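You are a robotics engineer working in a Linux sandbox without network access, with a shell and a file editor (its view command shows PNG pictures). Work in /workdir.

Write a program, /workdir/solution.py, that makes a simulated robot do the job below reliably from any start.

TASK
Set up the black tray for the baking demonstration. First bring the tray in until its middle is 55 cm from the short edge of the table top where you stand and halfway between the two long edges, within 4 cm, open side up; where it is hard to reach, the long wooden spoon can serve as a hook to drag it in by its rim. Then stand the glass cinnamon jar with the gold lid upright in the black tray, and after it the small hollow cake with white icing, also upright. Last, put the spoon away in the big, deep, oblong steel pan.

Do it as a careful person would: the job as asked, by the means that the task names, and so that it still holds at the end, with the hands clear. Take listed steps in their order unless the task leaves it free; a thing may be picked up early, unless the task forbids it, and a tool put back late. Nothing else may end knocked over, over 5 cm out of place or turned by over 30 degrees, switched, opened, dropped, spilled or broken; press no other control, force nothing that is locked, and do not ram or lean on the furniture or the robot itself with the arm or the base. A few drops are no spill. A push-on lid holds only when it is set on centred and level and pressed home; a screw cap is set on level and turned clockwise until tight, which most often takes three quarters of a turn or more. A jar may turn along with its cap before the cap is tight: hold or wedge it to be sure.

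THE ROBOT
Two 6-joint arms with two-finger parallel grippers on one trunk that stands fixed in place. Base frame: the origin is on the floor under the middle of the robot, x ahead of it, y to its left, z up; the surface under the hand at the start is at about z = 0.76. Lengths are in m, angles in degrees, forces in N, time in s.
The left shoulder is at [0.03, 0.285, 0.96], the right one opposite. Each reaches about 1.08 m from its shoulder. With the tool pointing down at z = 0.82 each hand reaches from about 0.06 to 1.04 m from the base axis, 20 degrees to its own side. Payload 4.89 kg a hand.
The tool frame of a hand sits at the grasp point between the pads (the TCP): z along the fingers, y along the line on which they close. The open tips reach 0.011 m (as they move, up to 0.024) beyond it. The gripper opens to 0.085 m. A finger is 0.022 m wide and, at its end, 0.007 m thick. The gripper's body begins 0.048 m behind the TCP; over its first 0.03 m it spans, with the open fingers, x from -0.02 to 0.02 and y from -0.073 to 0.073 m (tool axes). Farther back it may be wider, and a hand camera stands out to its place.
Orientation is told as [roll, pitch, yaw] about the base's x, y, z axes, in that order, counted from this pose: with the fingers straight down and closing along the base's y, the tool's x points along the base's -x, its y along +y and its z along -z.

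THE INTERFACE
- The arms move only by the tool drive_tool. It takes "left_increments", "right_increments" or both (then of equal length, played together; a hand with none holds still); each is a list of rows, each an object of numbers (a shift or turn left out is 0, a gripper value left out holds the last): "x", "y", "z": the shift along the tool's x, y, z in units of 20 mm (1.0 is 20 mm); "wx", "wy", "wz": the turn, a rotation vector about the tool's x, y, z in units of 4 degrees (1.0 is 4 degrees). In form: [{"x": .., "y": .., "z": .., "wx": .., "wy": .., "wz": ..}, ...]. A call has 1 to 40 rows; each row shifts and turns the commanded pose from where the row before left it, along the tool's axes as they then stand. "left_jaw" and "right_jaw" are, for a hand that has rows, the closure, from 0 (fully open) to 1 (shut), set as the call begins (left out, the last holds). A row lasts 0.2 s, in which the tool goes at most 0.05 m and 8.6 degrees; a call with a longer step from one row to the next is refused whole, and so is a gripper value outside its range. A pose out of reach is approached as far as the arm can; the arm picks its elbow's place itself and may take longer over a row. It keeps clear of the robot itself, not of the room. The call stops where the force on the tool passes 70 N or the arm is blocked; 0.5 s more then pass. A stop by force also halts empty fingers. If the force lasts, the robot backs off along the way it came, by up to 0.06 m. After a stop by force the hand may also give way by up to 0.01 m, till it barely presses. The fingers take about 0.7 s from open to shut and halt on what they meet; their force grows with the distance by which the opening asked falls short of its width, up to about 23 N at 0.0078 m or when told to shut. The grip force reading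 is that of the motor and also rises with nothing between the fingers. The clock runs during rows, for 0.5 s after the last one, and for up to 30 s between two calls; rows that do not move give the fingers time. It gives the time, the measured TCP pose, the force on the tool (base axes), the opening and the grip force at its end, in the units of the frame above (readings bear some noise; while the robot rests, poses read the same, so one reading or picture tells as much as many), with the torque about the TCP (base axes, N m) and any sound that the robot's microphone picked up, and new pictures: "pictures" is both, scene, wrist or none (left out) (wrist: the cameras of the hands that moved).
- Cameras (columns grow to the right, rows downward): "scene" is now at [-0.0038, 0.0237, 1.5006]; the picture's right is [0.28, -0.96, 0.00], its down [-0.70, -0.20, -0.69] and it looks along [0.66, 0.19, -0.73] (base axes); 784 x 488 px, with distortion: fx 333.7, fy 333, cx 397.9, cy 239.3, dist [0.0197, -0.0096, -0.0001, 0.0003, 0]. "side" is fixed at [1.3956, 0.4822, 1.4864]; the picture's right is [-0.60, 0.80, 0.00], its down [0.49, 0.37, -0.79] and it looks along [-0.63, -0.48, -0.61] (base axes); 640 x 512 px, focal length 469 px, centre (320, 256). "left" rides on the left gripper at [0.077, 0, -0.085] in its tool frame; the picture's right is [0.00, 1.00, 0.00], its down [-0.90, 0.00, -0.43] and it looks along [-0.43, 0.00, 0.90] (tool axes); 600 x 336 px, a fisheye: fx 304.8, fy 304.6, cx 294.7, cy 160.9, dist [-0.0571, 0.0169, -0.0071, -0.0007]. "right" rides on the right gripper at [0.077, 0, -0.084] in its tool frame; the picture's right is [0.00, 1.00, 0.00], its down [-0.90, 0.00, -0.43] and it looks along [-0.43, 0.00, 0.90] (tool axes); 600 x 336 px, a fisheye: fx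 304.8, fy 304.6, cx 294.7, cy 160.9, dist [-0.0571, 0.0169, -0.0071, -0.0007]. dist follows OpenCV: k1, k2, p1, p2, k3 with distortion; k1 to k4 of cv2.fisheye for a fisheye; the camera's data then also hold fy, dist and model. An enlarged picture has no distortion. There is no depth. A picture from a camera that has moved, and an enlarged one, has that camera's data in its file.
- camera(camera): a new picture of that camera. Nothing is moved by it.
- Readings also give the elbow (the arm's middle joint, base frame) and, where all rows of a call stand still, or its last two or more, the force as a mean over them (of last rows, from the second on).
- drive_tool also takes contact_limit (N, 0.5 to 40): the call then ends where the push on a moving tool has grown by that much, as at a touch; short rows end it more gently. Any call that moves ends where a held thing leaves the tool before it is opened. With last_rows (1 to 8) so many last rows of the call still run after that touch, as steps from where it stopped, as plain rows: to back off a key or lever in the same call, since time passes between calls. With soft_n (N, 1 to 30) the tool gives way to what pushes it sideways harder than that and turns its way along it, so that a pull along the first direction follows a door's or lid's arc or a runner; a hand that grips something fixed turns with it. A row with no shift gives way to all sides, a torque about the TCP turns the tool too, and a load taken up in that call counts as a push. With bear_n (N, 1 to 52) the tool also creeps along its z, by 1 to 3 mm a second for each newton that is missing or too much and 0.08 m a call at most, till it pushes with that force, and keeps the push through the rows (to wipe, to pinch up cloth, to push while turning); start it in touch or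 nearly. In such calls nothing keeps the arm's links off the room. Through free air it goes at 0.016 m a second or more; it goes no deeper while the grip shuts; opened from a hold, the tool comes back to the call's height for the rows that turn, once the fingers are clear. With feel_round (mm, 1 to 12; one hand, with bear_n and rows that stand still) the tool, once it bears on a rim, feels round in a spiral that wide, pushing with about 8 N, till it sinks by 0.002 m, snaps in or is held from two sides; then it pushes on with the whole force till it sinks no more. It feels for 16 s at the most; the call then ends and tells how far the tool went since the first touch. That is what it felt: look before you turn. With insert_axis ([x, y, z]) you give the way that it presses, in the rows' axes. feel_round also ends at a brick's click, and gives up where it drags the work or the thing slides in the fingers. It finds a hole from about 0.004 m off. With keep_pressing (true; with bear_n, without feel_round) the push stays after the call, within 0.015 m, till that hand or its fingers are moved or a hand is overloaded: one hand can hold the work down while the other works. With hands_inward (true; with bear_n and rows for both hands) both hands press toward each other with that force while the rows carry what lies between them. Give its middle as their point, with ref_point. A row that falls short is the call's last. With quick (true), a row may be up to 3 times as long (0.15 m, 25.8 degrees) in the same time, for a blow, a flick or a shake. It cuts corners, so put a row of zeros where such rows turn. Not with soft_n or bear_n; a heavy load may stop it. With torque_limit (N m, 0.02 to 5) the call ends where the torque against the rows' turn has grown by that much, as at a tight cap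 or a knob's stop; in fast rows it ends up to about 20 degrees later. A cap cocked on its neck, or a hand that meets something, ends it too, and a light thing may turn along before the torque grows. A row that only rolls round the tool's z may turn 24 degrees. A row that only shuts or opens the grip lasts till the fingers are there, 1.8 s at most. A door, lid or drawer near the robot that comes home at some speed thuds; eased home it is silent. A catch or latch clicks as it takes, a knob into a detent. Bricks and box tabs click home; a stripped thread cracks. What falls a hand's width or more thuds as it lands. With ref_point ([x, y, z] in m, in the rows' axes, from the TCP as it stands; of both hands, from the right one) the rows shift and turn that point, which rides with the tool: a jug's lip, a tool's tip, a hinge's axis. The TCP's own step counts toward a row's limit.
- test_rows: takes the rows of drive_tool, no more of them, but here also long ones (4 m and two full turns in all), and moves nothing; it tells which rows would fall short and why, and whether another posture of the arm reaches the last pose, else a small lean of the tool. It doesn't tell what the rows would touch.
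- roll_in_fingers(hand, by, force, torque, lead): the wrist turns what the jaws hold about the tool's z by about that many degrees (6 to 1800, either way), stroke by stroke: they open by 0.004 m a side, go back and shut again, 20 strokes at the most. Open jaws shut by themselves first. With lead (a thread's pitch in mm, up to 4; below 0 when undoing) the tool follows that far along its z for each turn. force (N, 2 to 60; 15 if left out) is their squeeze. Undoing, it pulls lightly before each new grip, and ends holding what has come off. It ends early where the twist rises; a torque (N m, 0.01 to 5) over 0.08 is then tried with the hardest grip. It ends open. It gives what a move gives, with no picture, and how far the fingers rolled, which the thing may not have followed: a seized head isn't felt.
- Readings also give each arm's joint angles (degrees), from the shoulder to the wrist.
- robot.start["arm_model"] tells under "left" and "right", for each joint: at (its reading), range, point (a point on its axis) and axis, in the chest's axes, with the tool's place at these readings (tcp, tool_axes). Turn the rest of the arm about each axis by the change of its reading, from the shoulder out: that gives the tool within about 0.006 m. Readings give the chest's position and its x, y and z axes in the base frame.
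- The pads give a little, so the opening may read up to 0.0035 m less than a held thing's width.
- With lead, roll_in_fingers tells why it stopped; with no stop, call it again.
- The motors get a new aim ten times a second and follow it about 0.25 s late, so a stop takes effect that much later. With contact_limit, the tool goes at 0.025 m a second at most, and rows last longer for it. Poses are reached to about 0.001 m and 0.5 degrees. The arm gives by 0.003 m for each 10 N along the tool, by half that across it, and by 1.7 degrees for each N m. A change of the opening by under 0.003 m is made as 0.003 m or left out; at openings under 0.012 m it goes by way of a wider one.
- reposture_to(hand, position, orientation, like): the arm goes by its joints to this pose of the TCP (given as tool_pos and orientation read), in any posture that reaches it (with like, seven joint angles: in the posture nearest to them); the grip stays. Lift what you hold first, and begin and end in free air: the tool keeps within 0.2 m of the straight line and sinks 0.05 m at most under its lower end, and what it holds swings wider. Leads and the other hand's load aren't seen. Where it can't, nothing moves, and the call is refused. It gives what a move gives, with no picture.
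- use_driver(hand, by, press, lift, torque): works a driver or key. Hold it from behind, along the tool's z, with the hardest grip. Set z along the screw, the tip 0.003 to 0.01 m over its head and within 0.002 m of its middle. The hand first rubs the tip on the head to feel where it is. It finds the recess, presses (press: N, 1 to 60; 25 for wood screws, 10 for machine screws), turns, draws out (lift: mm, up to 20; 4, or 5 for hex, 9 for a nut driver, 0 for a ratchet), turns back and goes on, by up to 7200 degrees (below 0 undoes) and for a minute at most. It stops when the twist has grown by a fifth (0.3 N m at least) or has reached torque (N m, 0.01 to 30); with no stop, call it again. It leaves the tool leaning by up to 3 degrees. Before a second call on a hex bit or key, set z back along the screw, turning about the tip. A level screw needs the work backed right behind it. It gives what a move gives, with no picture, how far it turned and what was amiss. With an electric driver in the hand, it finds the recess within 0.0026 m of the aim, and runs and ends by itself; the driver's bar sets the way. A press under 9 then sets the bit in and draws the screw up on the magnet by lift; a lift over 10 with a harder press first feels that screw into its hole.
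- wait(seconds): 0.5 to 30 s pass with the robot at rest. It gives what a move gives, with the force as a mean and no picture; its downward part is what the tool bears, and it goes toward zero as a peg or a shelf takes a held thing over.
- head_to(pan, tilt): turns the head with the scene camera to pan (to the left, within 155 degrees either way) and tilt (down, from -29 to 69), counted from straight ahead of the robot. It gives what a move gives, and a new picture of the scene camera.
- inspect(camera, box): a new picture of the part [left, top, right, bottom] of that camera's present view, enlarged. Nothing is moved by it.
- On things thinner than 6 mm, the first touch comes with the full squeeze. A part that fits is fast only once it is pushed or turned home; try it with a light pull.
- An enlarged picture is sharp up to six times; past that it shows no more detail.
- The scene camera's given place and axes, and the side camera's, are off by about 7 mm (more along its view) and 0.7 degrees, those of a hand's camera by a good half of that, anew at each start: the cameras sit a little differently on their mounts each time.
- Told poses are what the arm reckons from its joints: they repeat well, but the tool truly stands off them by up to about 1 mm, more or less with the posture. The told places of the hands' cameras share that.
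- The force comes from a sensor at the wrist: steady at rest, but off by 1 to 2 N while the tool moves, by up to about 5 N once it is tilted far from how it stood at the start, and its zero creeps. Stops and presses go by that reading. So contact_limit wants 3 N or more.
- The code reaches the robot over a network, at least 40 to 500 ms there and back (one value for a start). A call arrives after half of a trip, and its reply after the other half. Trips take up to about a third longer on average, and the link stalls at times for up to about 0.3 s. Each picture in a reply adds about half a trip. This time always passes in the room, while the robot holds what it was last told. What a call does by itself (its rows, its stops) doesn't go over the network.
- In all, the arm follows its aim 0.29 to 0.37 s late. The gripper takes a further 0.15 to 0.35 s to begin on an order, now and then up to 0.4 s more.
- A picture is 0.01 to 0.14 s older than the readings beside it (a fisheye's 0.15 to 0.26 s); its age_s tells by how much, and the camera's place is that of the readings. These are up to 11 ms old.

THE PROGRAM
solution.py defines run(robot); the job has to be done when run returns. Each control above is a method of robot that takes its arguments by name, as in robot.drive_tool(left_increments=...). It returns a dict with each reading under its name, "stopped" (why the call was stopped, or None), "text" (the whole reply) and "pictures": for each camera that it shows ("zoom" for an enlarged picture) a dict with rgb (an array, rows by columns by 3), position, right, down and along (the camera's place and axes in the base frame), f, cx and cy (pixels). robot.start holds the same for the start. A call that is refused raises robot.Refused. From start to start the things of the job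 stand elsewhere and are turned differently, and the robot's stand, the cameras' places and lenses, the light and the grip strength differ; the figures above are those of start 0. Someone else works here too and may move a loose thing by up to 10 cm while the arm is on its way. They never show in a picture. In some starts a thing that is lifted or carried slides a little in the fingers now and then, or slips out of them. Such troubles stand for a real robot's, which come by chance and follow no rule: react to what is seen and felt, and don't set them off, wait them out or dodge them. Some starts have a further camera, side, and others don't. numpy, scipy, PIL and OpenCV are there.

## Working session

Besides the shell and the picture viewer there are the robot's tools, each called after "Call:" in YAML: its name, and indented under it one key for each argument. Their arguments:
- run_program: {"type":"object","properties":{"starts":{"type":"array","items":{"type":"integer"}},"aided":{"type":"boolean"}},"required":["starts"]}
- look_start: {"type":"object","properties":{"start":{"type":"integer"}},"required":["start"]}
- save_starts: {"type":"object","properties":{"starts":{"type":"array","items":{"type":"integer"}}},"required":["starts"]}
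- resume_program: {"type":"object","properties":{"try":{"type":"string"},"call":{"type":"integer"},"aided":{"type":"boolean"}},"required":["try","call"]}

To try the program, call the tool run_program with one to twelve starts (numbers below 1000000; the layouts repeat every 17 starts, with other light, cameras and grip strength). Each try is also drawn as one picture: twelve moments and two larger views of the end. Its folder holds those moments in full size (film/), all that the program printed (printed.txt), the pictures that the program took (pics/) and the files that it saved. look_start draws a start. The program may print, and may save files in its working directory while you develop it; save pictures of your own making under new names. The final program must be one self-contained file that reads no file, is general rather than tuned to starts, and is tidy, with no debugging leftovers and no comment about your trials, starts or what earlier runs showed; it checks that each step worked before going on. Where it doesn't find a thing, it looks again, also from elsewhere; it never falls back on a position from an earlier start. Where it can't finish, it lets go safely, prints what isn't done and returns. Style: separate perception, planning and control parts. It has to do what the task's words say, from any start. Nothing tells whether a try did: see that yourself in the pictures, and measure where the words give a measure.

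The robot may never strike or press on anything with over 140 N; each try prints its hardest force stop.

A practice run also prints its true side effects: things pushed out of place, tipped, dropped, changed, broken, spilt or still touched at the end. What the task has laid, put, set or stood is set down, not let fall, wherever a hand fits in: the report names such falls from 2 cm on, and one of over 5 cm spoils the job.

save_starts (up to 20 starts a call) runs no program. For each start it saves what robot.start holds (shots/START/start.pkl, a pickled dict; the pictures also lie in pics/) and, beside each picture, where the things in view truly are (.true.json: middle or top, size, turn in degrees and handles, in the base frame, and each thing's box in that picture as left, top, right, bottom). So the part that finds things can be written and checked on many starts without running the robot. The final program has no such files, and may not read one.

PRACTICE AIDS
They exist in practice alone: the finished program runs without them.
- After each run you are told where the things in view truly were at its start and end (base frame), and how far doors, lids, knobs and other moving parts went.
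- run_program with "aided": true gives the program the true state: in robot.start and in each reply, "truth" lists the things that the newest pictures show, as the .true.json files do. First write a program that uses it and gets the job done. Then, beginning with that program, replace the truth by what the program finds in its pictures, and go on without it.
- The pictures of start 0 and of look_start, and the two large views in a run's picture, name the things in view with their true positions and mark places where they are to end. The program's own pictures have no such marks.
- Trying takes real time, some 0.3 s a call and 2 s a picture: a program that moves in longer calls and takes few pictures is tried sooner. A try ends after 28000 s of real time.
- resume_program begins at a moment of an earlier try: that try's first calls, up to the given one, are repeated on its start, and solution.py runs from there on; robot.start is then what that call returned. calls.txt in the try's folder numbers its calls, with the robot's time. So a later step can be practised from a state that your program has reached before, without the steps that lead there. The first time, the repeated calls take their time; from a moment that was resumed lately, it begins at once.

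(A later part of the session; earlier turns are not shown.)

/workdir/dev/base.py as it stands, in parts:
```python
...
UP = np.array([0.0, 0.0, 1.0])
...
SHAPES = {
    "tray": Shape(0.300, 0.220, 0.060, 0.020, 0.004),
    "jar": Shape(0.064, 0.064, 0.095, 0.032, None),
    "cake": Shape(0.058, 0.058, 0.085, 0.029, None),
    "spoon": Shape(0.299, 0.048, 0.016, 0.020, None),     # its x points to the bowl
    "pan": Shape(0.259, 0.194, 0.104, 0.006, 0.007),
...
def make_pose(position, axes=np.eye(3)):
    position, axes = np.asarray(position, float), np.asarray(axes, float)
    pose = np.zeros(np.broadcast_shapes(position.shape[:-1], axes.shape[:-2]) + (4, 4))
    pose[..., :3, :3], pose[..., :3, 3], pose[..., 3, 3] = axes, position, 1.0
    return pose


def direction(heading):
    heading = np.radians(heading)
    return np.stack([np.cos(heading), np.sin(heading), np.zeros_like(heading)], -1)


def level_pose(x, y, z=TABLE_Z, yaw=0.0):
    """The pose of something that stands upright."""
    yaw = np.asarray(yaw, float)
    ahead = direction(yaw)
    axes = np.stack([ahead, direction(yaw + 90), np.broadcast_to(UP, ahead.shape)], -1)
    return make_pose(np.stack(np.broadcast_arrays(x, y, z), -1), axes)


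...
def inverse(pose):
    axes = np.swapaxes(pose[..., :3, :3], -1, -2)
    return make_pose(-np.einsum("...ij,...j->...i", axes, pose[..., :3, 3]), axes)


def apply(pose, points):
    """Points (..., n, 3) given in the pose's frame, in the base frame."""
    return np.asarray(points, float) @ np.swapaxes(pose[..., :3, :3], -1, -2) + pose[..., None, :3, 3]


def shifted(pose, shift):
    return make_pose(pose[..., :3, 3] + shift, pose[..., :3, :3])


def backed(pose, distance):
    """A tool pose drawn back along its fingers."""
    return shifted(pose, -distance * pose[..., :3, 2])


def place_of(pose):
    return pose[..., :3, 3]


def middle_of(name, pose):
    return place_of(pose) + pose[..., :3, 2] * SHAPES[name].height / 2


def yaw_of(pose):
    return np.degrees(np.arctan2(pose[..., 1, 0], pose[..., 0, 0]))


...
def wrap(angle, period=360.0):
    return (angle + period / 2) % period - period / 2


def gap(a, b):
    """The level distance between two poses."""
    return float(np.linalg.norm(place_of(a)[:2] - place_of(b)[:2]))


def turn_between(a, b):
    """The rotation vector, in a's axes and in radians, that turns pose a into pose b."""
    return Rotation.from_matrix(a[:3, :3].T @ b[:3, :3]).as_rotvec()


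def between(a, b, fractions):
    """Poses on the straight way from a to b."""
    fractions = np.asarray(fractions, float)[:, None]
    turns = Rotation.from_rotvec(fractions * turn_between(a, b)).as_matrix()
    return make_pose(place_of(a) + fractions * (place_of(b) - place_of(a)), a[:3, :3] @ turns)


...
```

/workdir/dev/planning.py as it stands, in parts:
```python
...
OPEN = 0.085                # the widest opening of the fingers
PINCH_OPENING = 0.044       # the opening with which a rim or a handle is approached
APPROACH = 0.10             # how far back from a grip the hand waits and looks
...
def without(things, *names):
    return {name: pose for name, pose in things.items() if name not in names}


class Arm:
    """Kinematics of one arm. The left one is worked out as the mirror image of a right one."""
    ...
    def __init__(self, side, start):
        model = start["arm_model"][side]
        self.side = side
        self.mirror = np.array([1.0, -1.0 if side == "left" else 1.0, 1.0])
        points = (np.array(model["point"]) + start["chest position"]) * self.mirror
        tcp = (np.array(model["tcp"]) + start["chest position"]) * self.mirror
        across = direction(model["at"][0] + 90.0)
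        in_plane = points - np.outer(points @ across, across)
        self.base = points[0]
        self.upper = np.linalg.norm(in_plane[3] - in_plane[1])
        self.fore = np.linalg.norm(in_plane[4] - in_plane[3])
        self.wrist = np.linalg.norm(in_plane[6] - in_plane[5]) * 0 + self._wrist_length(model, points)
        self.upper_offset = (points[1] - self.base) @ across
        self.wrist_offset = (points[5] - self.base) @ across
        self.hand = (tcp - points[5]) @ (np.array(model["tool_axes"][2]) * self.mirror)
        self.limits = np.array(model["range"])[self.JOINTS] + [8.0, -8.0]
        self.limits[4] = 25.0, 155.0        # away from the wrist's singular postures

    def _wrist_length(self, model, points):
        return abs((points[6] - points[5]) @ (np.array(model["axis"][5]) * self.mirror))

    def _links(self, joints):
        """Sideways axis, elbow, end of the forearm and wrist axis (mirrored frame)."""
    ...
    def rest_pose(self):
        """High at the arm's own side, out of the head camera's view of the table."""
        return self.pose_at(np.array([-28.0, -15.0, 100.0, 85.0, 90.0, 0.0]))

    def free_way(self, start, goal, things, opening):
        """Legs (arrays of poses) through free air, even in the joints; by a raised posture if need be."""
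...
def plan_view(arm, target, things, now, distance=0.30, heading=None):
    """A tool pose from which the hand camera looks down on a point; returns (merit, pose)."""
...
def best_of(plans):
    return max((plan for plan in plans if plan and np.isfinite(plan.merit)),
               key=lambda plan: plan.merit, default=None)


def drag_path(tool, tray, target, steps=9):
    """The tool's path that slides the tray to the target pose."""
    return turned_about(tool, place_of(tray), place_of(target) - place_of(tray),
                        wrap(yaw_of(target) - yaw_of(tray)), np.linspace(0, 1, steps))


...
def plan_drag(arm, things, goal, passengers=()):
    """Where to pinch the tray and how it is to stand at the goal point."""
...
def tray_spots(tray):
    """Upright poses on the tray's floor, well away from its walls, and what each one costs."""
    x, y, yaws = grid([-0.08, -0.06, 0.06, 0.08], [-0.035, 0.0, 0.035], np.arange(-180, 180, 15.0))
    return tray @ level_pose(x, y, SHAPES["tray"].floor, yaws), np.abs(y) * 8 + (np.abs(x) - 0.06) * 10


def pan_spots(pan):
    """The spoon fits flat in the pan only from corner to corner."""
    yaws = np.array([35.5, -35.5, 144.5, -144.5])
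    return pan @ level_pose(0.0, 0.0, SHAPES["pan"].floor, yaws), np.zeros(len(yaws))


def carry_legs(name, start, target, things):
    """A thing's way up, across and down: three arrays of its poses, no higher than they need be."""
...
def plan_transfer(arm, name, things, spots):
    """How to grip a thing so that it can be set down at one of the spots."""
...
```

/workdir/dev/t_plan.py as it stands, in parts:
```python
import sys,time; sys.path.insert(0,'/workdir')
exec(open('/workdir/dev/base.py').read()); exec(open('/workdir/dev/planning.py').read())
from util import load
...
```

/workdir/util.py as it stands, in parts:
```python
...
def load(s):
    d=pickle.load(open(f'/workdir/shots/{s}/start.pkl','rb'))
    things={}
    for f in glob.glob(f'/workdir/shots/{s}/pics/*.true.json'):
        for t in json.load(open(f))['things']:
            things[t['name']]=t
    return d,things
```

```bash
cd /workdir; python3 - <<'E'
s=open('dev/planning.py').read()
s=s.replace('''np.linalg.norm(in_plane[6] - in_plane[5]) * 0 + self._wrist_length(model, points)''','''abs((points[6] - points[5]) @ (np.array(model["axis"][5]) * self.mirror))''')
s=s.replace('''    def _wrist_length(self, model, points):
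        return abs((points[6] - points[5]) @ (np.array(model["axis"][5]) * self.mirror))

''','')
s=s.replace('''        self.limits[4] = 25.0, 155.0        # away from the wrist's singular postures
''','''        self.limits[2, 0] = 6.0             # the elbow may come nearly straight
        self.limits[4] = 25.0, 155.0        # away from the wrist's singular postures
''')
open('dev/planning.py','w').write(s)
E
cat > dev/control.py <<'E'

# ======================================================================================
# Control
# ======================================================================================

FINGERS_DOWN = np.diag([-1.0, 1.0, -1.0])
ROW_SHIFT, ROW_TURN, ROW_TIME, MOST_ROWS = 0.02, 4.0, 0.2, 40
BRISK, STEADY, GENTLE, CREEP = 0.20, 0.12, 0.025, 0.008     # speeds in m/s


class Trouble(Exception):
    """Something went otherwise than planned; the step may be tried again."""


class Hand:
    """One arm with its gripper and camera."""

    def __init__(self, robot, side):
        self.robot, self.side = robot, side
        self.arm = Arm(side, robot.start)
        self.reading = robot.start

    @property
    def pose(self):
        turn = Rotation.from_euler("xyz", self.reading[self.side + "_orientation"], degrees=True)
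        return make_pose(self.reading[self.side + "_tool_pos"], turn.as_matrix() @ FINGERS_DOWN)

    @property
    def opening(self):
        return self.reading[self.side + "_gripper_width"]

    @property
    def squeeze(self):
        return self.reading[self.side + "_grasp_force"]

    def _drive(self, rows, opening=None, **options):
        if opening is not None:
            options[self.side + "_jaw"] = float(np.clip(1 - opening / OPEN, 0, 1))
        self.reading = self.robot.drive_tool(**{self.side + "_increments": rows}, **options)
        return self.reading["stopped"]

    def _rows(self, path, speed):
        """Rows that run from the present pose along the path, easing in and out."""
        path = np.concatenate([self.pose[None], path])
        turn_speed = np.radians(38.0 if speed >= BRISK else 28.0)
        times = [max(np.linalg.norm(place_of(b) - place_of(a)) / speed,
                     np.linalg.norm(turn_between(a, b)) / turn_speed, 1e-6) for a, b in zip(path, path[1:])]
        times = np.concatenate([[0], np.cumsum(times)])
        shares = np.concatenate([[0.5], np.ones(int(times[-1] / ROW_TIME)), [0.5]])
        rows, last = [], path[0]
        for index in np.interp(np.cumsum(shares) / shares.sum() * times[-1], times, np.arange(len(path))):
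            i = min(int(index), len(path) - 2)
            pose = between(path[i], path[i + 1], [index - i])[0]
            shift = last[:3, :3].T @ (place_of(pose) - place_of(last)) / ROW_SHIFT
            turn = np.degrees(turn_between(last, pose)) / ROW_TURN
            rows.append(dict(zip(("x", "y", "z", "wx", "wy", "wz"), map(float, (*shift, *turn)))))
            last = pose
        return rows

    def follow(self, path, speed=STEADY, opening=None, **options):
        """Moves through the poses; returns why the robot stopped early, or None."""
        rows = self._rows(np.reshape(path, (-1, 4, 4)), speed)
        for first in range(0, len(rows), MOST_ROWS):
            stopped = self._drive(rows[first:first + MOST_ROWS], opening, **options)
            if stopped:
                return stopped
        return None

    def go(self, path, speed=STEADY, opening=None):
        """A move that is expected to meet nothing."""
        stopped = self.follow(path, speed, opening)
        miss = np.linalg.norm(place_of(self.pose) - place_of(np.reshape(path, (-1, 4, 4))[-1]))
        if stopped or miss > 0.015:
            raise Trouble(f"the {self.side} hand didn't get there: {stopped or 'out of reach'}")

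    def feel(self, goal, speed=GENTLE, force=4.0):
        """Moves towards the goal till it touches something; returns the way that is left."""
        self.follow(goal, speed, contact_limit=force)
        return np.linalg.norm(place_of(self.pose) - place_of(goal))

    def travel(self, goal, things, opening=None):
        for leg in self.arm.free_way(self.pose, goal, things, max(self.opening, opening or 0)):
            self.go(leg, BRISK, opening)

    def set_opening(self, opening):
        if self._drive([{}], opening):      # a light touch can end the call before the fingers are there
            self._drive([{}], opening)

    def squeeze_softly(self, width):
        """Shuts by small steps on something soft, till it is held well below the force that dents it."""
        opening = width + 0.006
        self.set_opening(opening)
        while self.squeeze < 3.2 and opening > width - 0.018:
            opening -= 0.0032
            self.set_opening(opening)

    def take_picture(self):
        self._drive([{}], pictures="wrist")
        return self.reading["pictures"][self.side]

E
cat > dev/job0.py <<'E'
import pickle
np.set_printoptions(suppress=True,precision=4,linewidth=200)
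NAMES={'black tray':'tray','sealed cinnamon jar':'jar','mini iced cake':'cake','wooden spoon':'spoon','deep steel pan':'pan','lidded tub':'tub'}
class Aid:
    def __init__(s,robot):
        s.robot=robot; s.T={}; s.things={}; s.data=[]; s.hands={k:Hand(robot,k) for k in ('left','right')}; s.note(robot.start)
        tb=s.T['skirted table top']; yaw=wrap(tb['yaw']+180); o=np.array(tb['top'])-direction(yaw)*0.898
        s.table=level_pose(o[0],o[1],0.76,yaw)
    def note(s,rep,tag=''):
        for t in rep.get('truth') or []:
            old=s.T.get(t['name'])
            if old and 'centre' in t and np.linalg.norm(np.array(old['centre'])-t['centre'])>0.003 and t['name'] in NAMES: print('      truth',tag,NAMES[t['name']],old['centre'],'->',t['centre'],'yaw',old['yaw'],t['yaw'],'tilt',t['tilt'])
            s.T[t['name']]=t
            if t['name'] in NAMES:
                n=NAMES[t['name']]; s.things[n]=level_pose(t['centre'][0],t['centre'][1],0.76 if n in('pan','tub') else t['centre'][2]-SHAPES[n].height/2,t['yaw'])
    def rec(s,tag,cam,rep):
        s.note(rep,tag)
        s.data.append(dict(tag=tag,cam=cam,pic=rep['pictures'][cam],truth=dict(s.T),seen=[t['name'] for t in rep.get('truth') or []],hands={k:(h.pose,h.opening) for k,h in s.hands.items()}))
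    def pic(s,h,tag):
        h.take_picture(); s.rec(tag,h.side,h.reading); print(tag,h.side,'t',h.reading['t'],'w',h.opening,'g',h.squeeze,'F',h.reading[h.side+'_force'])
    def head(s,tag): s.rec(tag,'scene',s.robot.camera(camera='scene'))
    def rest(s,h):
        if gap(h.pose,h.arm.rest_pose())>0.01: h.travel(h.arm.rest_pose(),s.things,OPEN)
    def use(s,side):
        s.rest(s.hands['left' if side=='right' else 'right']); return s.hands[side]
    def view(s,name,dist,side=None):
        tg=middle_of(name,s.things[name])
        m,P,side=max(((*plan_view(h.arm,tg,s.things,h.pose,dist),k) for k,h in s.hands.items() if side in(None,k)),key=lambda r:r[0])
        h=s.use(side); h.travel(P,s.things,OPEN); s.pic(h,'view '+name)
    def run(s):
        for h in s.hands.values(): s.rest(h)
        s.rec('head0','scene',s.robot.head_to(pan=0,tilt=50))
        aim=apply(s.table,[[0.45,0,0]])[0]
        s.rec('head1','scene',s.robot.head_to(pan=float(np.degrees(np.arctan2(aim[1],aim[0]))),tilt=float(np.degrees(np.arctan2(0.74,np.hypot(*aim[:2]))))))
        for side in ('left','right'):
            h=s.use(side); tg=apply(s.table,[[0.28,0.03,0]])[0]
            for dh,dist in ((-75,0.36),(0,0.45),(75,0.36)):
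                m,P=plan_view(h.arm,tg,s.things,h.pose,dist,yaw_of(s.table)+dh)
                h.travel(P,s.things,OPEN); s.pic(h,'survey')
        goal=apply(s.table,[[0.55,0,0]])[0]
        s.view('tray',0.36)
        for k in range(3):
            p=best_of(plan_drag(h.arm,s.things,goal) for h in s.hands.values()); h=s.use(p.side); t0=s.things['tray']
            h.travel(backed(p.grip,APPROACH),s.things,PINCH_OPENING); s.pic(h,'pre tray')
            if gap(t0,s.things['tray'])>0.005: continue
            h.go(backed(p.grip,0.055)); s.pic(h,'near tray')
            if gap(t0,s.things['tray'])>0.005: h.go(backed(p.grip,APPROACH)); continue
            print('left',h.feel(p.grip,force=6)); h.set_opening(0); s.pic(h,'grip tray')
            path=drag_path(h.pose,t0,p.target)
            print(h.follow(np.concatenate([shifted(path,0.003*UP),path[-1:]]),0.06)); s.pic(h,'dragged tray')
            h.set_opening(PINCH_OPENING); h.go(backed(h.pose,0.06)); break
        s.view('tray',0.36)
        for n in ('jar','cake','spoon'):
            op=PINCH_OPENING if n=='spoon' else OPEN
            if n=='spoon': s.view('pan',0.33); s.view('spoon',0.3)
            for k in range(4):
                spots=lambda: pan_spots(s.things['pan']) if n=='spoon' else tray_spots(s.things['tray'])
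                p=best_of(plan_transfer(h.arm,n,s.things,spots()) for h in s.hands.values())
                if p is None: print('NO PLAN',n); break
                h=s.use(p.side); t0=s.things[n]
                h.travel(backed(p.grip,APPROACH),s.things,op); s.pic(h,'pre '+n)
                if gap(t0,s.things[n])>0.005: continue
                h.go(backed(p.grip,0.055)); s.pic(h,'near '+n)
                if gap(t0,s.things[n])>0.005: h.go(backed(p.grip,APPROACH)); continue
                print('left',h.feel(p.grip)); s.pic(h,'at '+n)
                if gap(t0,s.things[n])>0.005: h.go(backed(p.grip,APPROACH)); continue
                h.squeeze_softly(0.058) if n=='cake' else h.set_opening(0)
                s.pic(h,'grip '+n)
                held=inverse(h.pose)@t0
                up,across,down=[l@inverse(held) for l in carry_legs(n,t0,p.target,without(s.things,n))]
                st=h.follow(up); print('up',st); s.pic(h,'lifted '+n)
                if not st: st=h.follow(across); print('across',st); s.pic(h,'over '+n); s.head('over '+n)
                if st:
                    s.robot.wait(seconds=2); s.pic(h,'lost '+n); h.set_opening(op); s.rest(h); s.head('lost '+n); s.view(n,0.3)
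                    if s.T[[k for k in NAMES if NAMES[k]==n][0]]['tilt']>20 and n!='spoon': print('LYING',n); break
                    continue
                print('left',h.feel(shifted(down[-1],0.015*UP))); print('left',h.feel(shifted(down[-1],-0.003*UP),CREEP,3.0)); s.pic(h,'down '+n)
                h.set_opening(op if n!='spoon' else 0.03); h.go(shifted(h.pose,0.02*UP)); h.go(backed(h.pose,0.08 if n!='spoon' else 0.13)); s.pic(h,'placed '+n); break
        for h in s.hands.values(): s.rest(h)
        s.head('end'); s.view('tray',0.36)
def run(robot):
    a=Aid(robot)
    try: a.run()
    finally: pickle.dump(dict(table=a.table,data=a.data,start={k:v for k,v in robot.start.items() if k!='pictures'}),open('data.pkl','wb'))
E
cat dev/base.py dev/planning.py dev/control.py dev/job0.py > solution.py
```

```text
(no output)
```

Call:
run_program:
  starts: [1,3,5]
  aided: true

```text
start 1: the program ran to its end; ended at 270 s after 110 calls; force stops 0; side effects: none; picture: runs/004_start1/film.png
truly, at the start (base frame, m): black tray middle [1.029, 0.128, 0.791], turned -4.0 degrees; skirted table top top [1.145, 0.1, 0.76], turned 180.0 degrees; sealed cinnamon jar middle [0.658, -0.14, 0.807], turned -50.0 degrees; mini iced cake middle [1.065, -0.177, 0.802], turned -143.0 degrees; wooden spoon middle [0.578, 0.25, 0.768], turned -90.0 degrees; deep steel pan middle [0.4, -0.03, 0.814], turned -90.0 degrees; lidded tub lid middle [0.485, 0.35, 0.824], turned -175.0 degrees; lidded tub middle [0.485, 0.35, 0.793], turned -175.0 degrees
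truly, at the end (base frame, m): black tray middle [0.795, 0.098, 0.791], turned -4.0 degrees; skirted table top top [1.145, 0.1, 0.76], turned 180.0 degrees; sealed cinnamon jar middle [0.735, 0.102, 0.813], turned -19.0 degrees; mini iced cake middle [0.856, 0.094, 0.808], turned -92.0 degrees; wooden spoon middle [0.399, -0.03, 0.776], turned -125.0 degrees; deep steel pan middle [0.399, -0.03, 0.814], turned -90.0 degrees; baking mat middle [1.05, 0.08, 0.761], its own corners [[1.386, 0.341, 0.761], [0.697, 0.318, 0.761], [0.714, -0.182, 0.761], [1.403, -0.158, 0.761]], 100% lying open
, 0.5]
up None
      truth lifted jar jar [0.658, -0.14, 0.808] -> [0.658, -0.14, 0.893] yaw -50.0 -50.0 tilt 0
lifted jar left t 113.6 w 0.064 g 24.7 F [-0.2, 0.4, -2.4]
across None
      truth over jar jar [0.658, -0.14, 0.893] -> [0.736, 0.102, 0.893] yaw -50.0 -19.0 tilt 0
over jar left t 118.7 w 0.064 g 24.9 F [-0.7, -0.1, -2.1]
left 0.0008077462154479429
left 0.003227977937079852
      truth down jar jar [0.736, 0.102, 0.893] -> [0.736, 0.103, 0.813] yaw -19.0 -19.0 tilt 0
down jar left t 128.6 w 0.064 g 25.1 F [-0.3, 0.2, -1.8]
placed jar left t 135.5 w 0.0851 g 0.0 F [-0.1, 0.5, -0.5]
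pre cake right t 146.6 w 0.0851 g 0.0 F [-0.5, 0.7, 0.9]
near cake right t 149.9 w 0.0851 g 0.0 F [-0.7, 0.6, 1.0]
left 0.0009433981132058625
at cake right t 155.3 w 0.0851 g 0.0 F [-1.3, 0.6, 0.7]
grip cake right t 171.0 w 0.0488 g 3.4 F [-1.3, 0.6, 1.9]
up None
      truth lifted cake cake [1.066, -0.177, 0.803] -> [1.066, -0.177, 0.883] yaw -141.0 -140.0 tilt 2
lifted cake right t 174.6 w 0.0488 g 3.6 F [-0.8, 1.2, 0.3]
across None
      truth over cake cake [1.066, -0.177, 0.883] -> [0.856, 0.094, 0.881] yaw -140.0 -91.0 tilt 5
over cake right t 180.7 w 0.0485 g 3.5 F [-0.1, 1.8, 1.2]
left 0.0003958282233313334
left 0.008720624870737052
      truth down cake cake [0.856, 0.094, 0.881] -> [0.857, 0.095, 0.808] yaw -91.0 -92.0 tilt 0
down cake right t 189.8 w 0.0488 g 4.1 F [-0.7, 1.8, 1.6]
placed cake right t 196.9 w 0.0851 g 0.1 F [-0.4, 2.1, 1.2]
view pan left t 208.0 w 0.0851 g 0.0 F [0.3, 0.5, 1.1]
view spoon left t 212.8 w 0.0851 g 0.1 F [0.3, 0.1, 1.3]
pre spoon left t 217.5 w 0.0437 g 0.1 F [0.6, 0.5, 0.7]
near spoon left t 220.8 w 0.0437 g 0.0 F [-0.4, 0.3, 0.6]
left 0.00024494897427829084
at spoon left t 226.1 w 0.0437 g 0.0 F [0.0, 0.1, 0.5]
grip spoon left t 230.3 w 0.0111 g 24.2 F [0.0, 0.4, 0.2]
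up None
      truth lifted spoon spoon [0.578, 0.25, 0.768] -> [0.578, 0.25, 0.893] yaw -90.0 -90.0 tilt 1
lifted spoon left t 234.3 w 0.0111 g 24.3 F [-0.2, 0.0, -0.9]
across None
      truth over spoon spoon [0.578, 0.25, 0.893] -> [0.401, -0.031, 0.893] yaw -90.0 -125.0 tilt 1
over spoon left t 240.0 w 0.0111 g 24.9 F [0.0, 0.4, -0.1]
left 0.0008600879128654327
left 0.003912321781130436
      truth down spoon spoon [0.401, -0.031, 0.893] -> [0.399, -0.03, 0.776] yaw -125.0 -125.0 tilt 1
down spoon left t 251.3 w 0.0111 g 25.0 F [0.6, 0.3, 0.6]
placed spoon left t 258.7 w 0.03 g 0.1 F [-0.2, -0.3, -0.6]
view tray left t 269.9 w 0.0851 g 0.1 F [0.8, 0.7, 0.2]

start 3: the program ran to its end; ended at 267 s after 129 calls; force stops 0; side effects: none; picture: runs/004_start3/film.png
truly, at the start (base frame, m): black tray middle [0.958, 0.094, 0.791], turned 159.0 degrees; skirted table top top [1.145, 0.1, 0.76], turned 180.0 degrees; sealed cinnamon jar middle [0.653, -0.152, 0.807], turned 45.0 degrees; mini iced cake middle [1.109, -0.181, 0.802], turned -69.0 degrees; wooden spoon middle [0.578, 0.25, 0.768], turned -90.0 degrees; deep steel pan middle [0.4, -0.03, 0.814], turned -90.0 degrees; lidded tub lid middle [0.485, 0.35, 0.824], turned -175.0 degrees; lidded tub middle [0.485, 0.35, 0.793], turned -175.0 degrees; steel tray middle [0.4, -0.03, 0.78], turned -90.0 degrees
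truly, at the end (base frame, m): black tray middle [0.799, 0.101, 0.791], turned 159.0 degrees; skirted table top top [1.145, 0.1, 0.76], turned 180.0 degrees; sealed cinnamon jar middle [0.856, 0.079, 0.813], turned 84.0 degrees; mini iced cake middle [0.757, 0.158, 0.808], turned -41.0 degrees; wooden spoon middle [0.399, -0.03, 0.776], turned -125.0 degrees; deep steel pan middle [0.4, -0.03, 0.814], turned -90.0 degrees; baking mat middle [1.05, 0.08, 0.761], its own corners [[1.386, 0.341, 0.761], [0.697, 0.317, 0.761], [0.714, -0.182, 0.761], [1.403, -0.158, 0.761]], 100% lying open
]
up stopped in row 4 (right hand): the held thing left the tool; the commanded pose is now the measured one
      truth lifted cake cake [1.11, -0.181, 0.802] -> [1.11, -0.181, 0.87] yaw -70.0 -70.0 tilt 0
lifted cake right t 141.5 w 0.055 g 1.8 F [-4.6, -0.4, -2.6]
lost cake right t 145.3 w 0.055 g 1.0 F [-4.7, -0.2, -2.5]
      truth lost cake cake [1.11, -0.181, 0.87] -> [1.11, -0.181, 0.803] yaw -70.0 -73.0 tilt 2
view cake right t 161.2 w 0.0848 g 0.1 F [-2.7, -0.3, -0.5]
pre cake right t 164.0 w 0.0848 g 0.0 F [-4.5, -0.6, -1.6]
near cake right t 166.4 w 0.0848 g 0.2 F [-4.3, -0.5, -1.8]
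left 0.0012365268506882915
at cake right t 170.7 w 0.0848 g 0.1 F [-4.5, -0.9, -2.0]
grip cake right t 180.9 w 0.0496 g 3.9 F [-4.5, -0.9, -2.1]
up None
      truth lifted cake cake [1.111, -0.181, 0.804] -> [1.111, -0.181, 0.928] yaw -74.0 -74.0 tilt 1
lifted cake right t 184.2 w 0.0496 g 3.7 F [-3.9, -0.7, -2.6]
across None
      truth over cake cake [1.111, -0.181, 0.928] -> [0.757, 0.158, 0.922] yaw -74.0 -41.0 tilt 5
over cake right t 190.5 w 0.0493 g 3.6 F [-5.9, -0.3, -2.0]
left 0.0004086146347108824
left 0.007218564520949961
      truth down cake jar [0.855, 0.082, 0.813] -> [0.856, 0.079, 0.813] yaw 84.0 84.0 tilt 0
      truth down cake cake [0.757, 0.158, 0.922] -> [0.757, 0.158, 0.808] yaw -41.0 -41.0 tilt 0
down cake right t 199.7 w 0.0493 g 3.2 F [-6.1, 0.4, -1.9]
placed cake right t 205.2 w 0.0851 g 0.1 F [-5.9, 0.3, -2.1]
view pan left t 215.1 w 0.0848 g 0.0 F [-0.7, -2.5, 1.0]
view spoon left t 219.0 w 0.0848 g 0.0 F [-1.7, -2.4, 1.2]
pre spoon left t 222.9 w 0.0442 g 0.2 F [0.8, -1.4, 0.5]
near spoon left t 225.4 w 0.0442 g 0.1 F [0.3, -1.4, -0.4]
left 0.0007549834435270874
at spoon left t 229.7 w 0.0442 g 0.0 F [0.6, -0.8, -0.1]
grip spoon left t 232.4 w 0.0112 g 35.1 F [1.0, -0.8, 0.0]
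up None
      truth lifted spoon spoon [0.577, 0.25, 0.768] -> [0.576, 0.251, 0.892] yaw -90.0 -90.0 tilt 1
lifted spoon left t 235.7 w 0.0112 g 34.4 F [0.7, -1.0, -1.0]
across None
      truth over spoon spoon [0.576, 0.251, 0.892] -> [0.398, -0.029, 0.893] yaw -90.0 -125.0 tilt 1
over spoon left t 240.6 w 0.0112 g 34.7 F [1.2, -0.3, -0.8]
left 0.0010047982038332488
left 0.004015787411046694
      truth down spoon spoon [0.398, -0.029, 0.893] -> [0.4, -0.03, 0.776] yaw -125.0 -125.0 tilt 5
down spoon left t 250.3 w 0.0112 g 34.5 F [1.0, -0.6, 0.2]
placed spoon left t 256.2 w 0.0294 g 0.0 F [0.3, -1.2, 0.3]
view tray left t 266.6 w 0.0851 g 0.1 F [-0.2, -1.1, 1.6]

start 5: the program ran to its end; ended at 242 s after 108 calls; force stops 0; side effects: mini c broken; picture: runs/004_start5/film.png
truly, at the start (base frame, m): black tray middle [0.996, -0.38, 0.791], turned -26.0 degrees; skirted table top top [1.092, -0.527, 0.76], turned 135.0 degrees; sealed cinnamon jar middle [0.542, -0.367, 0.807], turned -116.0 degrees; mini iced cake middle [0.924, -0.746, 0.802], turned -91.0 degrees; wooden spoon middle [0.797, -0.02, 0.768], turned -135.0 degrees; deep steel pan middle [0.474, -0.092, 0.814], turned -135.0 degrees; steel tray middle [0.474, -0.092, 0.78], turned -135.0 degrees
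truly, at the end (base frame, m): black tray middle [0.845, -0.28, 0.791], turned -41.0 degrees; skirted table top top [1.092, -0.527, 0.76], turned 135.0 degrees; sealed cinnamon jar middle [0.799, -0.24, 0.813], turned -146.0 degrees; mini iced cake middle [0.892, -0.318, 0.808], turned -58.0 degrees; wooden spoon middle [0.474, -0.091, 0.776], turned -99.0 degrees; deep steel pan middle [0.474, -0.092, 0.814], turned -135.0 degrees; baking mat middle [1.011, -0.474, 0.761], its own corners [[1.434, -0.526, 0.761], [0.929, -0.056, 0.761], [0.588, -0.421, 0.761], [1.093, -0.892, 0.761]], 100% lying open
d jar jar [0.542, -0.367, 0.808] -> [0.542, -0.367, 0.893] yaw -116.0 -116.0 tilt 0
lifted jar right t 99.8 w 0.0637 g 34.5 F [0.2, 0.0, -2.8]
across None
      truth over jar jar [0.542, -0.367, 0.893] -> [0.801, -0.24, 0.893] yaw -116.0 -146.0 tilt 0
over jar right t 105.2 w 0.0637 g 34.1 F [0.6, -0.3, -3.1]
left 0.0010162908150333366
left 0.003023007159075635
      truth down jar jar [0.801, -0.24, 0.893] -> [0.8, -0.24, 0.813] yaw -146.0 -146.0 tilt 0
down jar right t 114.7 w 0.0637 g 35.0 F [0.4, 0.0, -1.1]
placed jar right t 120.9 w 0.0853 g 0.0 F [-0.5, 0.0, -0.1]
pre cake right t 126.2 w 0.0853 g 0.0 F [1.7, 0.0, -0.1]
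near cake right t 129.0 w 0.0853 g 0.1 F [1.3, -0.4, 0.8]
left 0.0005477225575051869
at cake right t 134.0 w 0.0848 g 0.1 F [1.6, -0.1, 0.7]
grip cake right t 152.1 w 0.0459 g 3.4 F [2.2, -0.4, 0.4]
up None
      truth lifted cake cake [0.925, -0.746, 0.804] -> [0.925, -0.746, 0.885] yaw -91.0 -92.0 tilt 1
lifted cake right t 156.0 w 0.0451 g 3.0 F [1.8, 0.2, -0.4]
across None
      truth over cake cake [0.925, -0.746, 0.885] -> [0.891, -0.319, 0.885] yaw -92.0 -57.0 tilt 1
over cake right t 162.1 w 0.0451 g 2.7 F [2.2, -1.3, -0.4]
left 0.0002554067321406725
left 0.005340691231034267
      truth down cake cake [0.891, -0.319, 0.885] -> [0.891, -0.318, 0.808] yaw -57.0 -58.0 tilt 0
down cake right t 171.1 w 0.0451 g 2.8 F [2.2, -0.4, 0.0]
placed cake right t 177.7 w 0.0848 g 0.1 F [1.8, -0.3, -0.7]
view pan right t 183.0 w 0.0848 g 0.1 F [-0.3, 0.3, 1.1]
view spoon right t 187.5 w 0.0848 g 0.1 F [2.4, -0.5, 2.0]
pre spoon right t 192.2 w 0.0443 g 0.1 F [0.1, 0.2, 0.0]
near spoon right t 195.1 w 0.0443 g 0.1 F [0.2, 0.2, 0.9]
left 0.0008553374190526502
at spoon right t 199.9 w 0.0443 g 0.0 F [-0.2, 0.3, 0.5]
grip spoon right t 203.6 w 0.0111 g 35.0 F [0.0, 0.1, 0.7]
up None
      truth lifted spoon spoon [0.797, -0.02, 0.768] -> [0.797, -0.02, 0.893] yaw -135.0 -135.0 tilt 1
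lifted spoon right t 207.5 w 0.0111 g 34.8 F [0.1, 0.3, -1.7]
across None
      truth over spoon spoon [0.797, -0.02, 0.893] -> [0.474, -0.09, 0.892] yaw -135.0 -100.0 tilt 3
over spoon right t 212.9 w 0.0111 g 35.3 F [0.6, -0.1, -0.5]
left 0.0010003874317968894
left 0.0043128414925070364
      truth down spoon spoon [0.474, -0.09, 0.892] -> [0.475, -0.091, 0.776] yaw -100.0 -99.0 tilt 4
down spoon right t 223.4 w 0.0111 g 34.8 F [0.5, 0.2, 0.7]
placed spoon right t 230.1 w 0.0297 g 0.1 F [0.8, 0.4, -1.0]
view tray right t 241.5 w 0.0853 g 0.0 F [-1.1, -0.4, -0.9]
```

```bash
cd /workdir; ls runs; cat runs/*_start3/printed.txt | cut -c1-170
```

```text
002_start0
003_start0
004_start1
004_start3
004_start5
survey left t 12.3 w 0.0851 g 0.0 F [-0.5, -0.8, -0.2]
survey left t 16.6 w 0.0851 g 0.1 F [-0.6, -2.2, 1.4]
survey left t 20.7 w 0.0851 g 0.0 F [-0.6, -1.8, 0.8]
survey right t 28.9 w 0.0851 g 0.1 F [-2.5, 0.1, -0.2]
survey right t 33.3 w 0.0851 g 0.0 F [0.0, 0.2, 0.4]
survey right t 37.5 w 0.0851 g 0.1 F [1.2, -0.1, 0.6]
view tray left t 47.6 w 0.0851 g 0.0 F [0.2, 0.7, -0.2]
pre tray left t 56.1 w 0.0445 g 0.0 F [1.1, -1.4, -0.3]
near tray left t 58.9 w 0.0445 g 0.1 F [0.1, -1.1, 0.7]
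left 0.0005294770775324556
grip tray left t 65.2 w 0.0038 g 31.6 F [0.1, -1.1, 0.2]
None
      truth dragged tray tray [0.958, 0.094, 0.791] -> [0.8, 0.104, 0.792] yaw 159.0 159.0 tilt 1
dragged tray left t 70.1 w 0.0038 g 31.8 F [3.1, -0.5, 7.9]
view tray left t 77.4 w 0.0851 g 0.0 F [-0.1, 0.3, -3.2]
pre jar left t 83.2 w 0.0851 g 0.1 F [-0.3, -0.2, 1.0]
near jar left t 85.7 w 0.0851 g 0.0 F [0.7, -0.5, 0.5]
left 0.0003162277660168031
at jar left t 90.0 w 0.0851 g 0.0 F [0.2, -1.3, 0.2]
grip jar left t 93.3 w 0.0637 g 35.7 F [-0.7, -0.7, 0.0]
up None
      truth lifted jar jar [0.653, -0.152, 0.808] -> [0.654, -0.151, 0.893] yaw 45.0 45.0 tilt 0
lifted jar left t 96.2 w 0.0637 g 34.8 F [-0.1, -0.9, -3.2]
across None
      truth over jar jar [0.654, -0.151, 0.893] -> [0.855, 0.082, 0.891] yaw 45.0 84.0 tilt 0
over jar left t 100.8 w 0.0637 g 35.0 F [-0.2, -1.3, -2.4]
left 0.00018172945883330232
left 0.003402881101763895
      truth down jar jar [0.855, 0.082, 0.891] -> [0.855, 0.082, 0.813] yaw 84.0 84.0 tilt 0
down jar left t 108.9 w 0.0637 g 34.4 F [-0.2, -0.8, -2.1]
placed jar left t 114.6 w 0.0848 g 0.1 F [0.0, -0.7, -0.3]
pre cake right t 125.3 w 0.0851 g 0.0 F [-4.3, -1.3, -1.5]
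near cake right t 127.8 w 0.0851 g 0.0 F [-4.3, -1.1, -1.6]
left 0.00037693064920257124
at cake right t 132.3 w 0.0851 g 0.2 F [-4.2, -0.7, -1.6]
grip cake right t 139.0 w 0.0643 g 0.2 F [-4.3, -0.8, -1.6]
up stopped in row 4 (right hand): the held thing left the tool; the commanded pose is now the measured one
      truth lifted cake cake [1.11, -0.181, 0.802] -> [1.11, -0.181, 0.87] yaw -70.0 -70.0 tilt 0
lifted cake right t 141.5 w 0.055 g 1.8 F [-4.6, -0.4, -2.6]
lost cake right t 145.3 w 0.055 g 1.0 F [-4.7, -0.2, -2.5]
      truth lost cake cake [1.11, -0.181, 0.87] -> [1.11, -0.181, 0.803] yaw -70.0 -73.0 tilt 2
view cake right t 161.2 w 0.0848 g 0.1 F [-2.7, -0.3, -0.5]
pre cake right t 164.0 w 0.0848 g 0.0 F [-4.5, -0.6, -1.6]
near cake right t 166.4 w 0.0848 g 0.2 F [-4.3, -0.5, -1.8]
left 0.0012365268506882915
at cake right t 170.7 w 0.0848 g 0.1 F [-4.5, -0.9, -2.0]
grip cake right t 180.9 w 0.0496 g 3.9 F [-4.5, -0.9, -2.1]
up None
      truth lifted cake cake [1.111, -0.181, 0.804] -> [1.111, -0.181, 0.928] yaw -74.0 -74.0 tilt 1
lifted cake right t 184.2 w 0.0496 g 3.7 F [-3.9, -0.7, -2.6]
across None
      truth over cake cake [1.111, -0.181, 0.928] -> [0.757, 0.158, 0.922] yaw -74.0 -41.0 tilt 5
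over cake right t 190.5 w 0.0493 g 3.6 F [-5.9, -0.3, -2.0]
left 0.0004086146347108824
left 0.007218564520949961
      truth down cake jar [0.855, 0.082, 0.813] -> [0.856, 0.079, 0.813] yaw 84.0 84.0 tilt 0
      truth down cake cake [0.757, 0.158, 0.922] -> [0.757, 0.158, 0.808] yaw -41.0 -41.0 tilt 0
down cake right t 199.7 w 0.0493 g 3.2 F [-6.1, 0.4, -1.9]
placed cake right t 205.2 w 0.0851 g 0.1 F [-5.9, 0.3, -2.1]
view pan left t 215.1 w 0.0848 g 0.0 F [-0.7, -2.5, 1.0]
view spoon left t 219.0 w 0.0848 g 0.0 F [-1.7, -2.4, 1.2]
pre spoon left t 222.9 w 0.0442 g 0.2 F [0.8, -1.4, 0.5]
near spoon left t 225.4 w 0.0442 g 0.1 F [0.3, -1.4, -0.4]
left 0.0007549834435270874
at spoon left t 229.7 w 0.0442 g 0.0 F [0.6, -0.8, -0.1]
grip spoon left t 232.4 w 0.0112 g 35.1 F [1.0, -0.8, 0.0]
up None
      truth lifted spoon spoon [0.577, 0.25, 0.768] -> [0.576, 0.251, 0.892] yaw -90.0 -90.0 tilt 1
lifted spoon left t 235.7 w 0.0112 g 34.4 F [0.7, -1.0, -1.0]
across None
      truth over spoon spoon [0.576, 0.251, 0.892] -> [0.398, -0.029, 0.893] yaw -90.0 -125.0 tilt 1
over spoon left t 240.6 w 0.0112 g 34.7 F [1.2, -0.3, -0.8]
left 0.0010047982038332488
left 0.004015787411046694
      truth down spoon spoon [0.398, -0.029, 0.893] -> [0.4, -0.03, 0.776] yaw -125.0 -125.0 tilt 5
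down spoon left t 250.3 w 0.0112 g 34.5 F [1.0, -0.6, 0.2]
placed spoon left t 256.2 w 0.0294 g 0.0 F [0.3, -1.2, 0.3]
view tray left t 266.6 w 0.0851 g 0.1 F [-0.2, -1.1, 1.6]
```

```bash
cd /workdir; grep -n "" runs/004_start3/calls.txt | sed -n '58,74p' | cut -c1-250; echo; grep -n "" runs/004_start5/calls.txt | sed -n '56,72p' | cut -c1-250; ls -la runs/004_start3 | head -12
```

```text
58:58 127.8 s drive_tool
59:59 131.3 s drive_tool
60:60 132.3 s drive_tool
61:61 133.8 s drive_tool
62:62 135.4 s drive_tool
63:63 137.1 s drive_tool
64:64 138.1 s drive_tool
65:65 139.0 s drive_tool
66:66 140.5 s drive_tool
67:67 141.5 s drive_tool
68:68 144.3 s wait
69:69 145.3 s drive_tool
70:70 147.0 s drive_tool
71:71 150.6 s drive_tool
72:72 155.2 s drive_tool
73:73 155.3 s camera
74:74 160.2 s drive_tool

56:56 129.0 s drive_tool
57:57 132.9 s drive_tool
58:58 134.0 s drive_tool
59:59 135.8 s drive_tool
60:60 137.5 s drive_tool
61:61 139.3 s drive_tool
62:62 141.5 s drive_tool
63:63 143.6 s drive_tool
64:64 145.2 s drive_tool
65:65 147.4 s drive_tool
66:66 149.8 s drive_tool
67:67 150.9 s drive_tool
68:68 152.1 s drive_tool
69:69 154.9 s drive_tool
70:70 156.0 s drive_tool
71:71 161.0 s drive_tool
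72:72 162.1 s drive_tool
total 37084
drwxr-xr-x 4 agent agent     4096 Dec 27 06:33 .
drwxr-xr-x 7 agent agent     4096 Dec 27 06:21 ..
-rw-r--r-- 1 agent agent     2779 Jan  1  1970 calls.txt
-rw-r--r-- 1 agent agent 35983519 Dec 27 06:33 data.pkl
drwxr-xr-x 2 agent agent     4096 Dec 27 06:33 film
-rw-r--r-- 1 agent agent  1914135 Jan  1  1970 film.png
drwxr-xr-x 2 agent agent     4096 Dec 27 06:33 pics
-rw-r--r-- 1 agent agent     4402 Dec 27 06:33 printed.txt
-rw-r--r-- 1 agent agent    33884 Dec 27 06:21 solution.py
```

```bash
cd /workdir; python3 - <<'E'
import pickle
D=pickle.load(open('runs/004_start5/data.pkl','rb'))
for d in D['data']:
    if 'cake' in d['tag'] or d['tag']=='end': print(d['tag'],{k:v for k,v in d['truth']['mini iced cake'].items() if k not in('name','box')}, [n for n in d['seen'] if 'mini' in n])
E
cat > dev/e3.py <<'E'
def run(robot):
    a=Aid(robot); h=a.hands['right']; n='cake'
    p=plan_transfer(h.arm,n,a.things,(a.things[n][None],np.zeros(1)))
    h.travel(backed(p.grip,APPROACH),a.things,OPEN); h.go(p.grip)
    f=open('log.txt','w')
    def show(tag):
        r=h.reading; print(tag,'t',r['t'],'w',h.opening,'g',h.squeeze,'F',r['right_force'],(r['stopped'] or '')[30:60],file=f)
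    for w in np.arange(0.0675,0.044,-0.0032):
        h._drive([{}],w); show('ask %.4f'%w)
        for k in range(2):
            h.reading=robot.wait(seconds=0.5); show('     wait ')
    h.go(shifted(h.pose,0.015*UP),GENTLE); show('up')
    for k in range(3):
        h.reading=robot.wait(seconds=1); show('     wait ')
    h.go(shifted(h.pose,-0.015*UP),GENTLE); show('down')
    h.set_opening(OPEN); h.go(backed(h.pose,0.08)); f.close()
E
sed '/^def run(robot):/,$d' dev/job0.py > dev/aid0.py; cat dev/base.py dev/planning.py dev/control.py dev/aid0.py dev/e3.py > solution.py
```

```text
pre cake {'centre': [0.924, -0.746, 0.802], 'size': [0.06, 0.057, 0.085], 'yaw': -91.0, 'tilt': 0, 'foot_top_z': [0.76, 0.845]} ['mini iced cake']
near cake {'centre': [0.924, -0.746, 0.802], 'size': [0.06, 0.057, 0.085], 'yaw': -91.0, 'tilt': 0, 'foot_top_z': [0.76, 0.845]} ['mini iced cake']
at cake {'centre': [0.924, -0.746, 0.802], 'size': [0.06, 0.057, 0.085], 'yaw': -91.0, 'tilt': 0, 'foot_top_z': [0.76, 0.845]} ['mini iced cake']
grip cake {'centre': [0.925, -0.746, 0.804], 'size': [0.06, 0.057, 0.085], 'yaw': -91.0, 'tilt': 1, 'foot_top_z': [0.761, 0.847]} ['mini iced cake']
lifted cake {'centre': [0.925, -0.746, 0.885], 'size': [0.06, 0.057, 0.085], 'yaw': -92.0, 'tilt': 1, 'foot_top_z': [0.842, 0.928]} ['mini iced cake']
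over cake {'centre': [0.891, -0.319, 0.885], 'size': [0.06, 0.057, 0.085], 'yaw': -57.0, 'tilt': 1, 'foot_top_z': [0.842, 0.928]} ['mini iced cake']
over cake {'centre': [0.891, -0.319, 0.885], 'size': [0.06, 0.057, 0.085], 'yaw': -57.0, 'tilt': 1, 'foot_top_z': [0.842, 0.928]} ['mini iced cake']
down cake {'centre': [0.891, -0.318, 0.808], 'size': [0.06, 0.057, 0.085], 'yaw': -58.0, 'tilt': 0, 'foot_top_z': [0.765, 0.851]} ['mini iced cake']
placed cake {'centre': [0.892, -0.318, 0.808], 'size': [0.06, 0.057, 0.085], 'yaw': -58.0, 'tilt': 0, 'foot_top_z': [0.765, 0.851]} ['mini iced cake']
end {'centre': [0.892, -0.318, 0.808], 'size': [0.06, 0.057, 0.085], 'yaw': -58.0, 'tilt': 0, 'foot_top_z': [0.765, 0.851]} ['mini iced cake']
```

Call:
run_program:
  starts: [5,0,3]
  aided: true

```text
start 5: the program ran to its end; ended at 56 s after 33 calls; force stops 0; side effects: none; picture: runs/005_start5/film.png
truly, at the start (base frame, m): black tray middle [0.996, -0.38, 0.791], turned -26.0 degrees; skirted table top top [1.092, -0.527, 0.76], turned 135.0 degrees; sealed cinnamon jar middle [0.542, -0.367, 0.807], turned -116.0 degrees; mini iced cake middle [0.924, -0.746, 0.802], turned -91.0 degrees; wooden spoon middle [0.797, -0.02, 0.768], turned -135.0 degrees; deep steel pan middle [0.474, -0.092, 0.814], turned -135.0 degrees; steel tray middle [0.474, -0.092, 0.78], turned -135.0 degrees
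truly, at the end (base frame, m): black tray middle [0.996, -0.38, 0.791], turned -26.0 degrees; skirted table top top [1.092, -0.527, 0.76], turned 135.0 degrees; sealed cinnamon jar middle [0.542, -0.367, 0.807], turned -116.0 degrees; mini iced cake middle [0.924, -0.746, 0.804], turned -94.0 degrees; wooden spoon middle [0.797, -0.02, 0.768], turned -135.0 degrees; deep steel pan middle [0.474, -0.092, 0.814], turned -135.0 degrees; baking mat middle [1.011, -0.474, 0.761], its own corners [[1.434, -0.526, 0.761], [0.929, -0.056, 0.761], [0.588, -0.421, 0.761], [1.093, -0.892, 0.761]], 100% lying open; steel tray middle [0.474, -0.092, 0.78], turned -135.0 degrees; paper cup middle [1.294, -0.757, 0.81], turned -125.0 degrees

start 0: the program ran to its end; ended at 47 s after 33 calls; force stops 0; side effects: none; picture: runs/005_start0/film.png
truly, at the start (base frame, m): black tray middle [1.016, -0.014, 0.791], turned -156.0 degrees; skirted table top top [1.145, 0.0, 0.76], turned 180.0 degrees; sealed cinnamon jar middle [0.705, -0.294, 0.808], turned -38.0 degrees; mini iced cake middle [0.93, -0.294, 0.802], turned -152.0 degrees; wooden spoon middle [0.578, 0.15, 0.768], turned -90.0 degrees; deep steel pan middle [0.4, -0.13, 0.814], turned -90.0 degrees; lidded tub lid middle [0.485, 0.25, 0.824], turned -175.0 degrees; lidded tub middle [0.485, 0.25, 0.793], turned -175.0 degrees; steel tray middle [0.4, -0.13, 0.78], turned -90.0 degrees
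truly, at the end (base frame, m): black tray middle [1.016, -0.014, 0.791], turned -156.0 degrees; skirted table top top [1.145, 0.0, 0.76], turned 180.0 degrees; sealed cinnamon jar middle [0.705, -0.294, 0.808], turned -38.0 degrees; mini iced cake middle [0.931, -0.296, 0.803], turned -151.0 degrees; wooden spoon middle [0.578, 0.15, 0.768], turned -90.0 degrees; deep steel pan middle [0.4, -0.13, 0.814], turned -90.0 degrees; baking mat middle [1.05, -0.02, 0.761], its own corners [[1.386, 0.241, 0.761], [0.697, 0.218, 0.761], [0.714, -0.282, 0.761], [1.403, -0.258, 0.761]], 100% lying open; lidded tub lid middle [0.485, 0.25, 0.824], turned -175.0 degrees; lidded tub middle [0.485, 0.25, 0.793], turned -175.0 degrees

start 3: the program ran to its end; ended at 51 s after 33 calls; force stops 0; side effects: none; picture: runs/005_start3/film.png
truly, at the start (base frame, m): black tray middle [0.958, 0.094, 0.791], turned 159.0 degrees; skirted table top top [1.145, 0.1, 0.76], turned 180.0 degrees; sealed cinnamon jar middle [0.653, -0.152, 0.807], turned 45.0 degrees; mini iced cake middle [1.109, -0.181, 0.802], turned -69.0 degrees; wooden spoon middle [0.578, 0.25, 0.768], turned -90.0 degrees; deep steel pan middle [0.4, -0.03, 0.814], turned -90.0 degrees; lidded tub lid middle [0.485, 0.35, 0.824], turned -175.0 degrees; lidded tub middle [0.485, 0.35, 0.793], turned -175.0 degrees; steel tray middle [0.4, -0.03, 0.78], turned -90.0 degrees
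truly, at the end (base frame, m): black tray middle [0.958, 0.094, 0.791], turned 159.0 degrees; skirted table top top [1.145, 0.1, 0.76], turned 180.0 degrees; sealed cinnamon jar middle [0.653, -0.152, 0.807], turned 45.0 degrees; mini iced cake middle [1.109, -0.182, 0.803], turned -71.0 degrees; wooden spoon middle [0.578, 0.25, 0.768], turned -90.0 degrees; deep steel pan middle [0.4, -0.03, 0.814], turned -90.0 degrees; lidded tub lid middle [0.485, 0.35, 0.824], turned -175.0 degrees; baking mat middle [1.05, 0.08, 0.761], its own corners [[1.386, 0.341, 0.761], [0.697, 0.318, 0.761], [0.714, -0.182, 0.761], [1.403, -0.158, 0.761]], 100% lying open; lidded tub middle [0.485, 0.35, 0.793], turned -175.0 degrees
```

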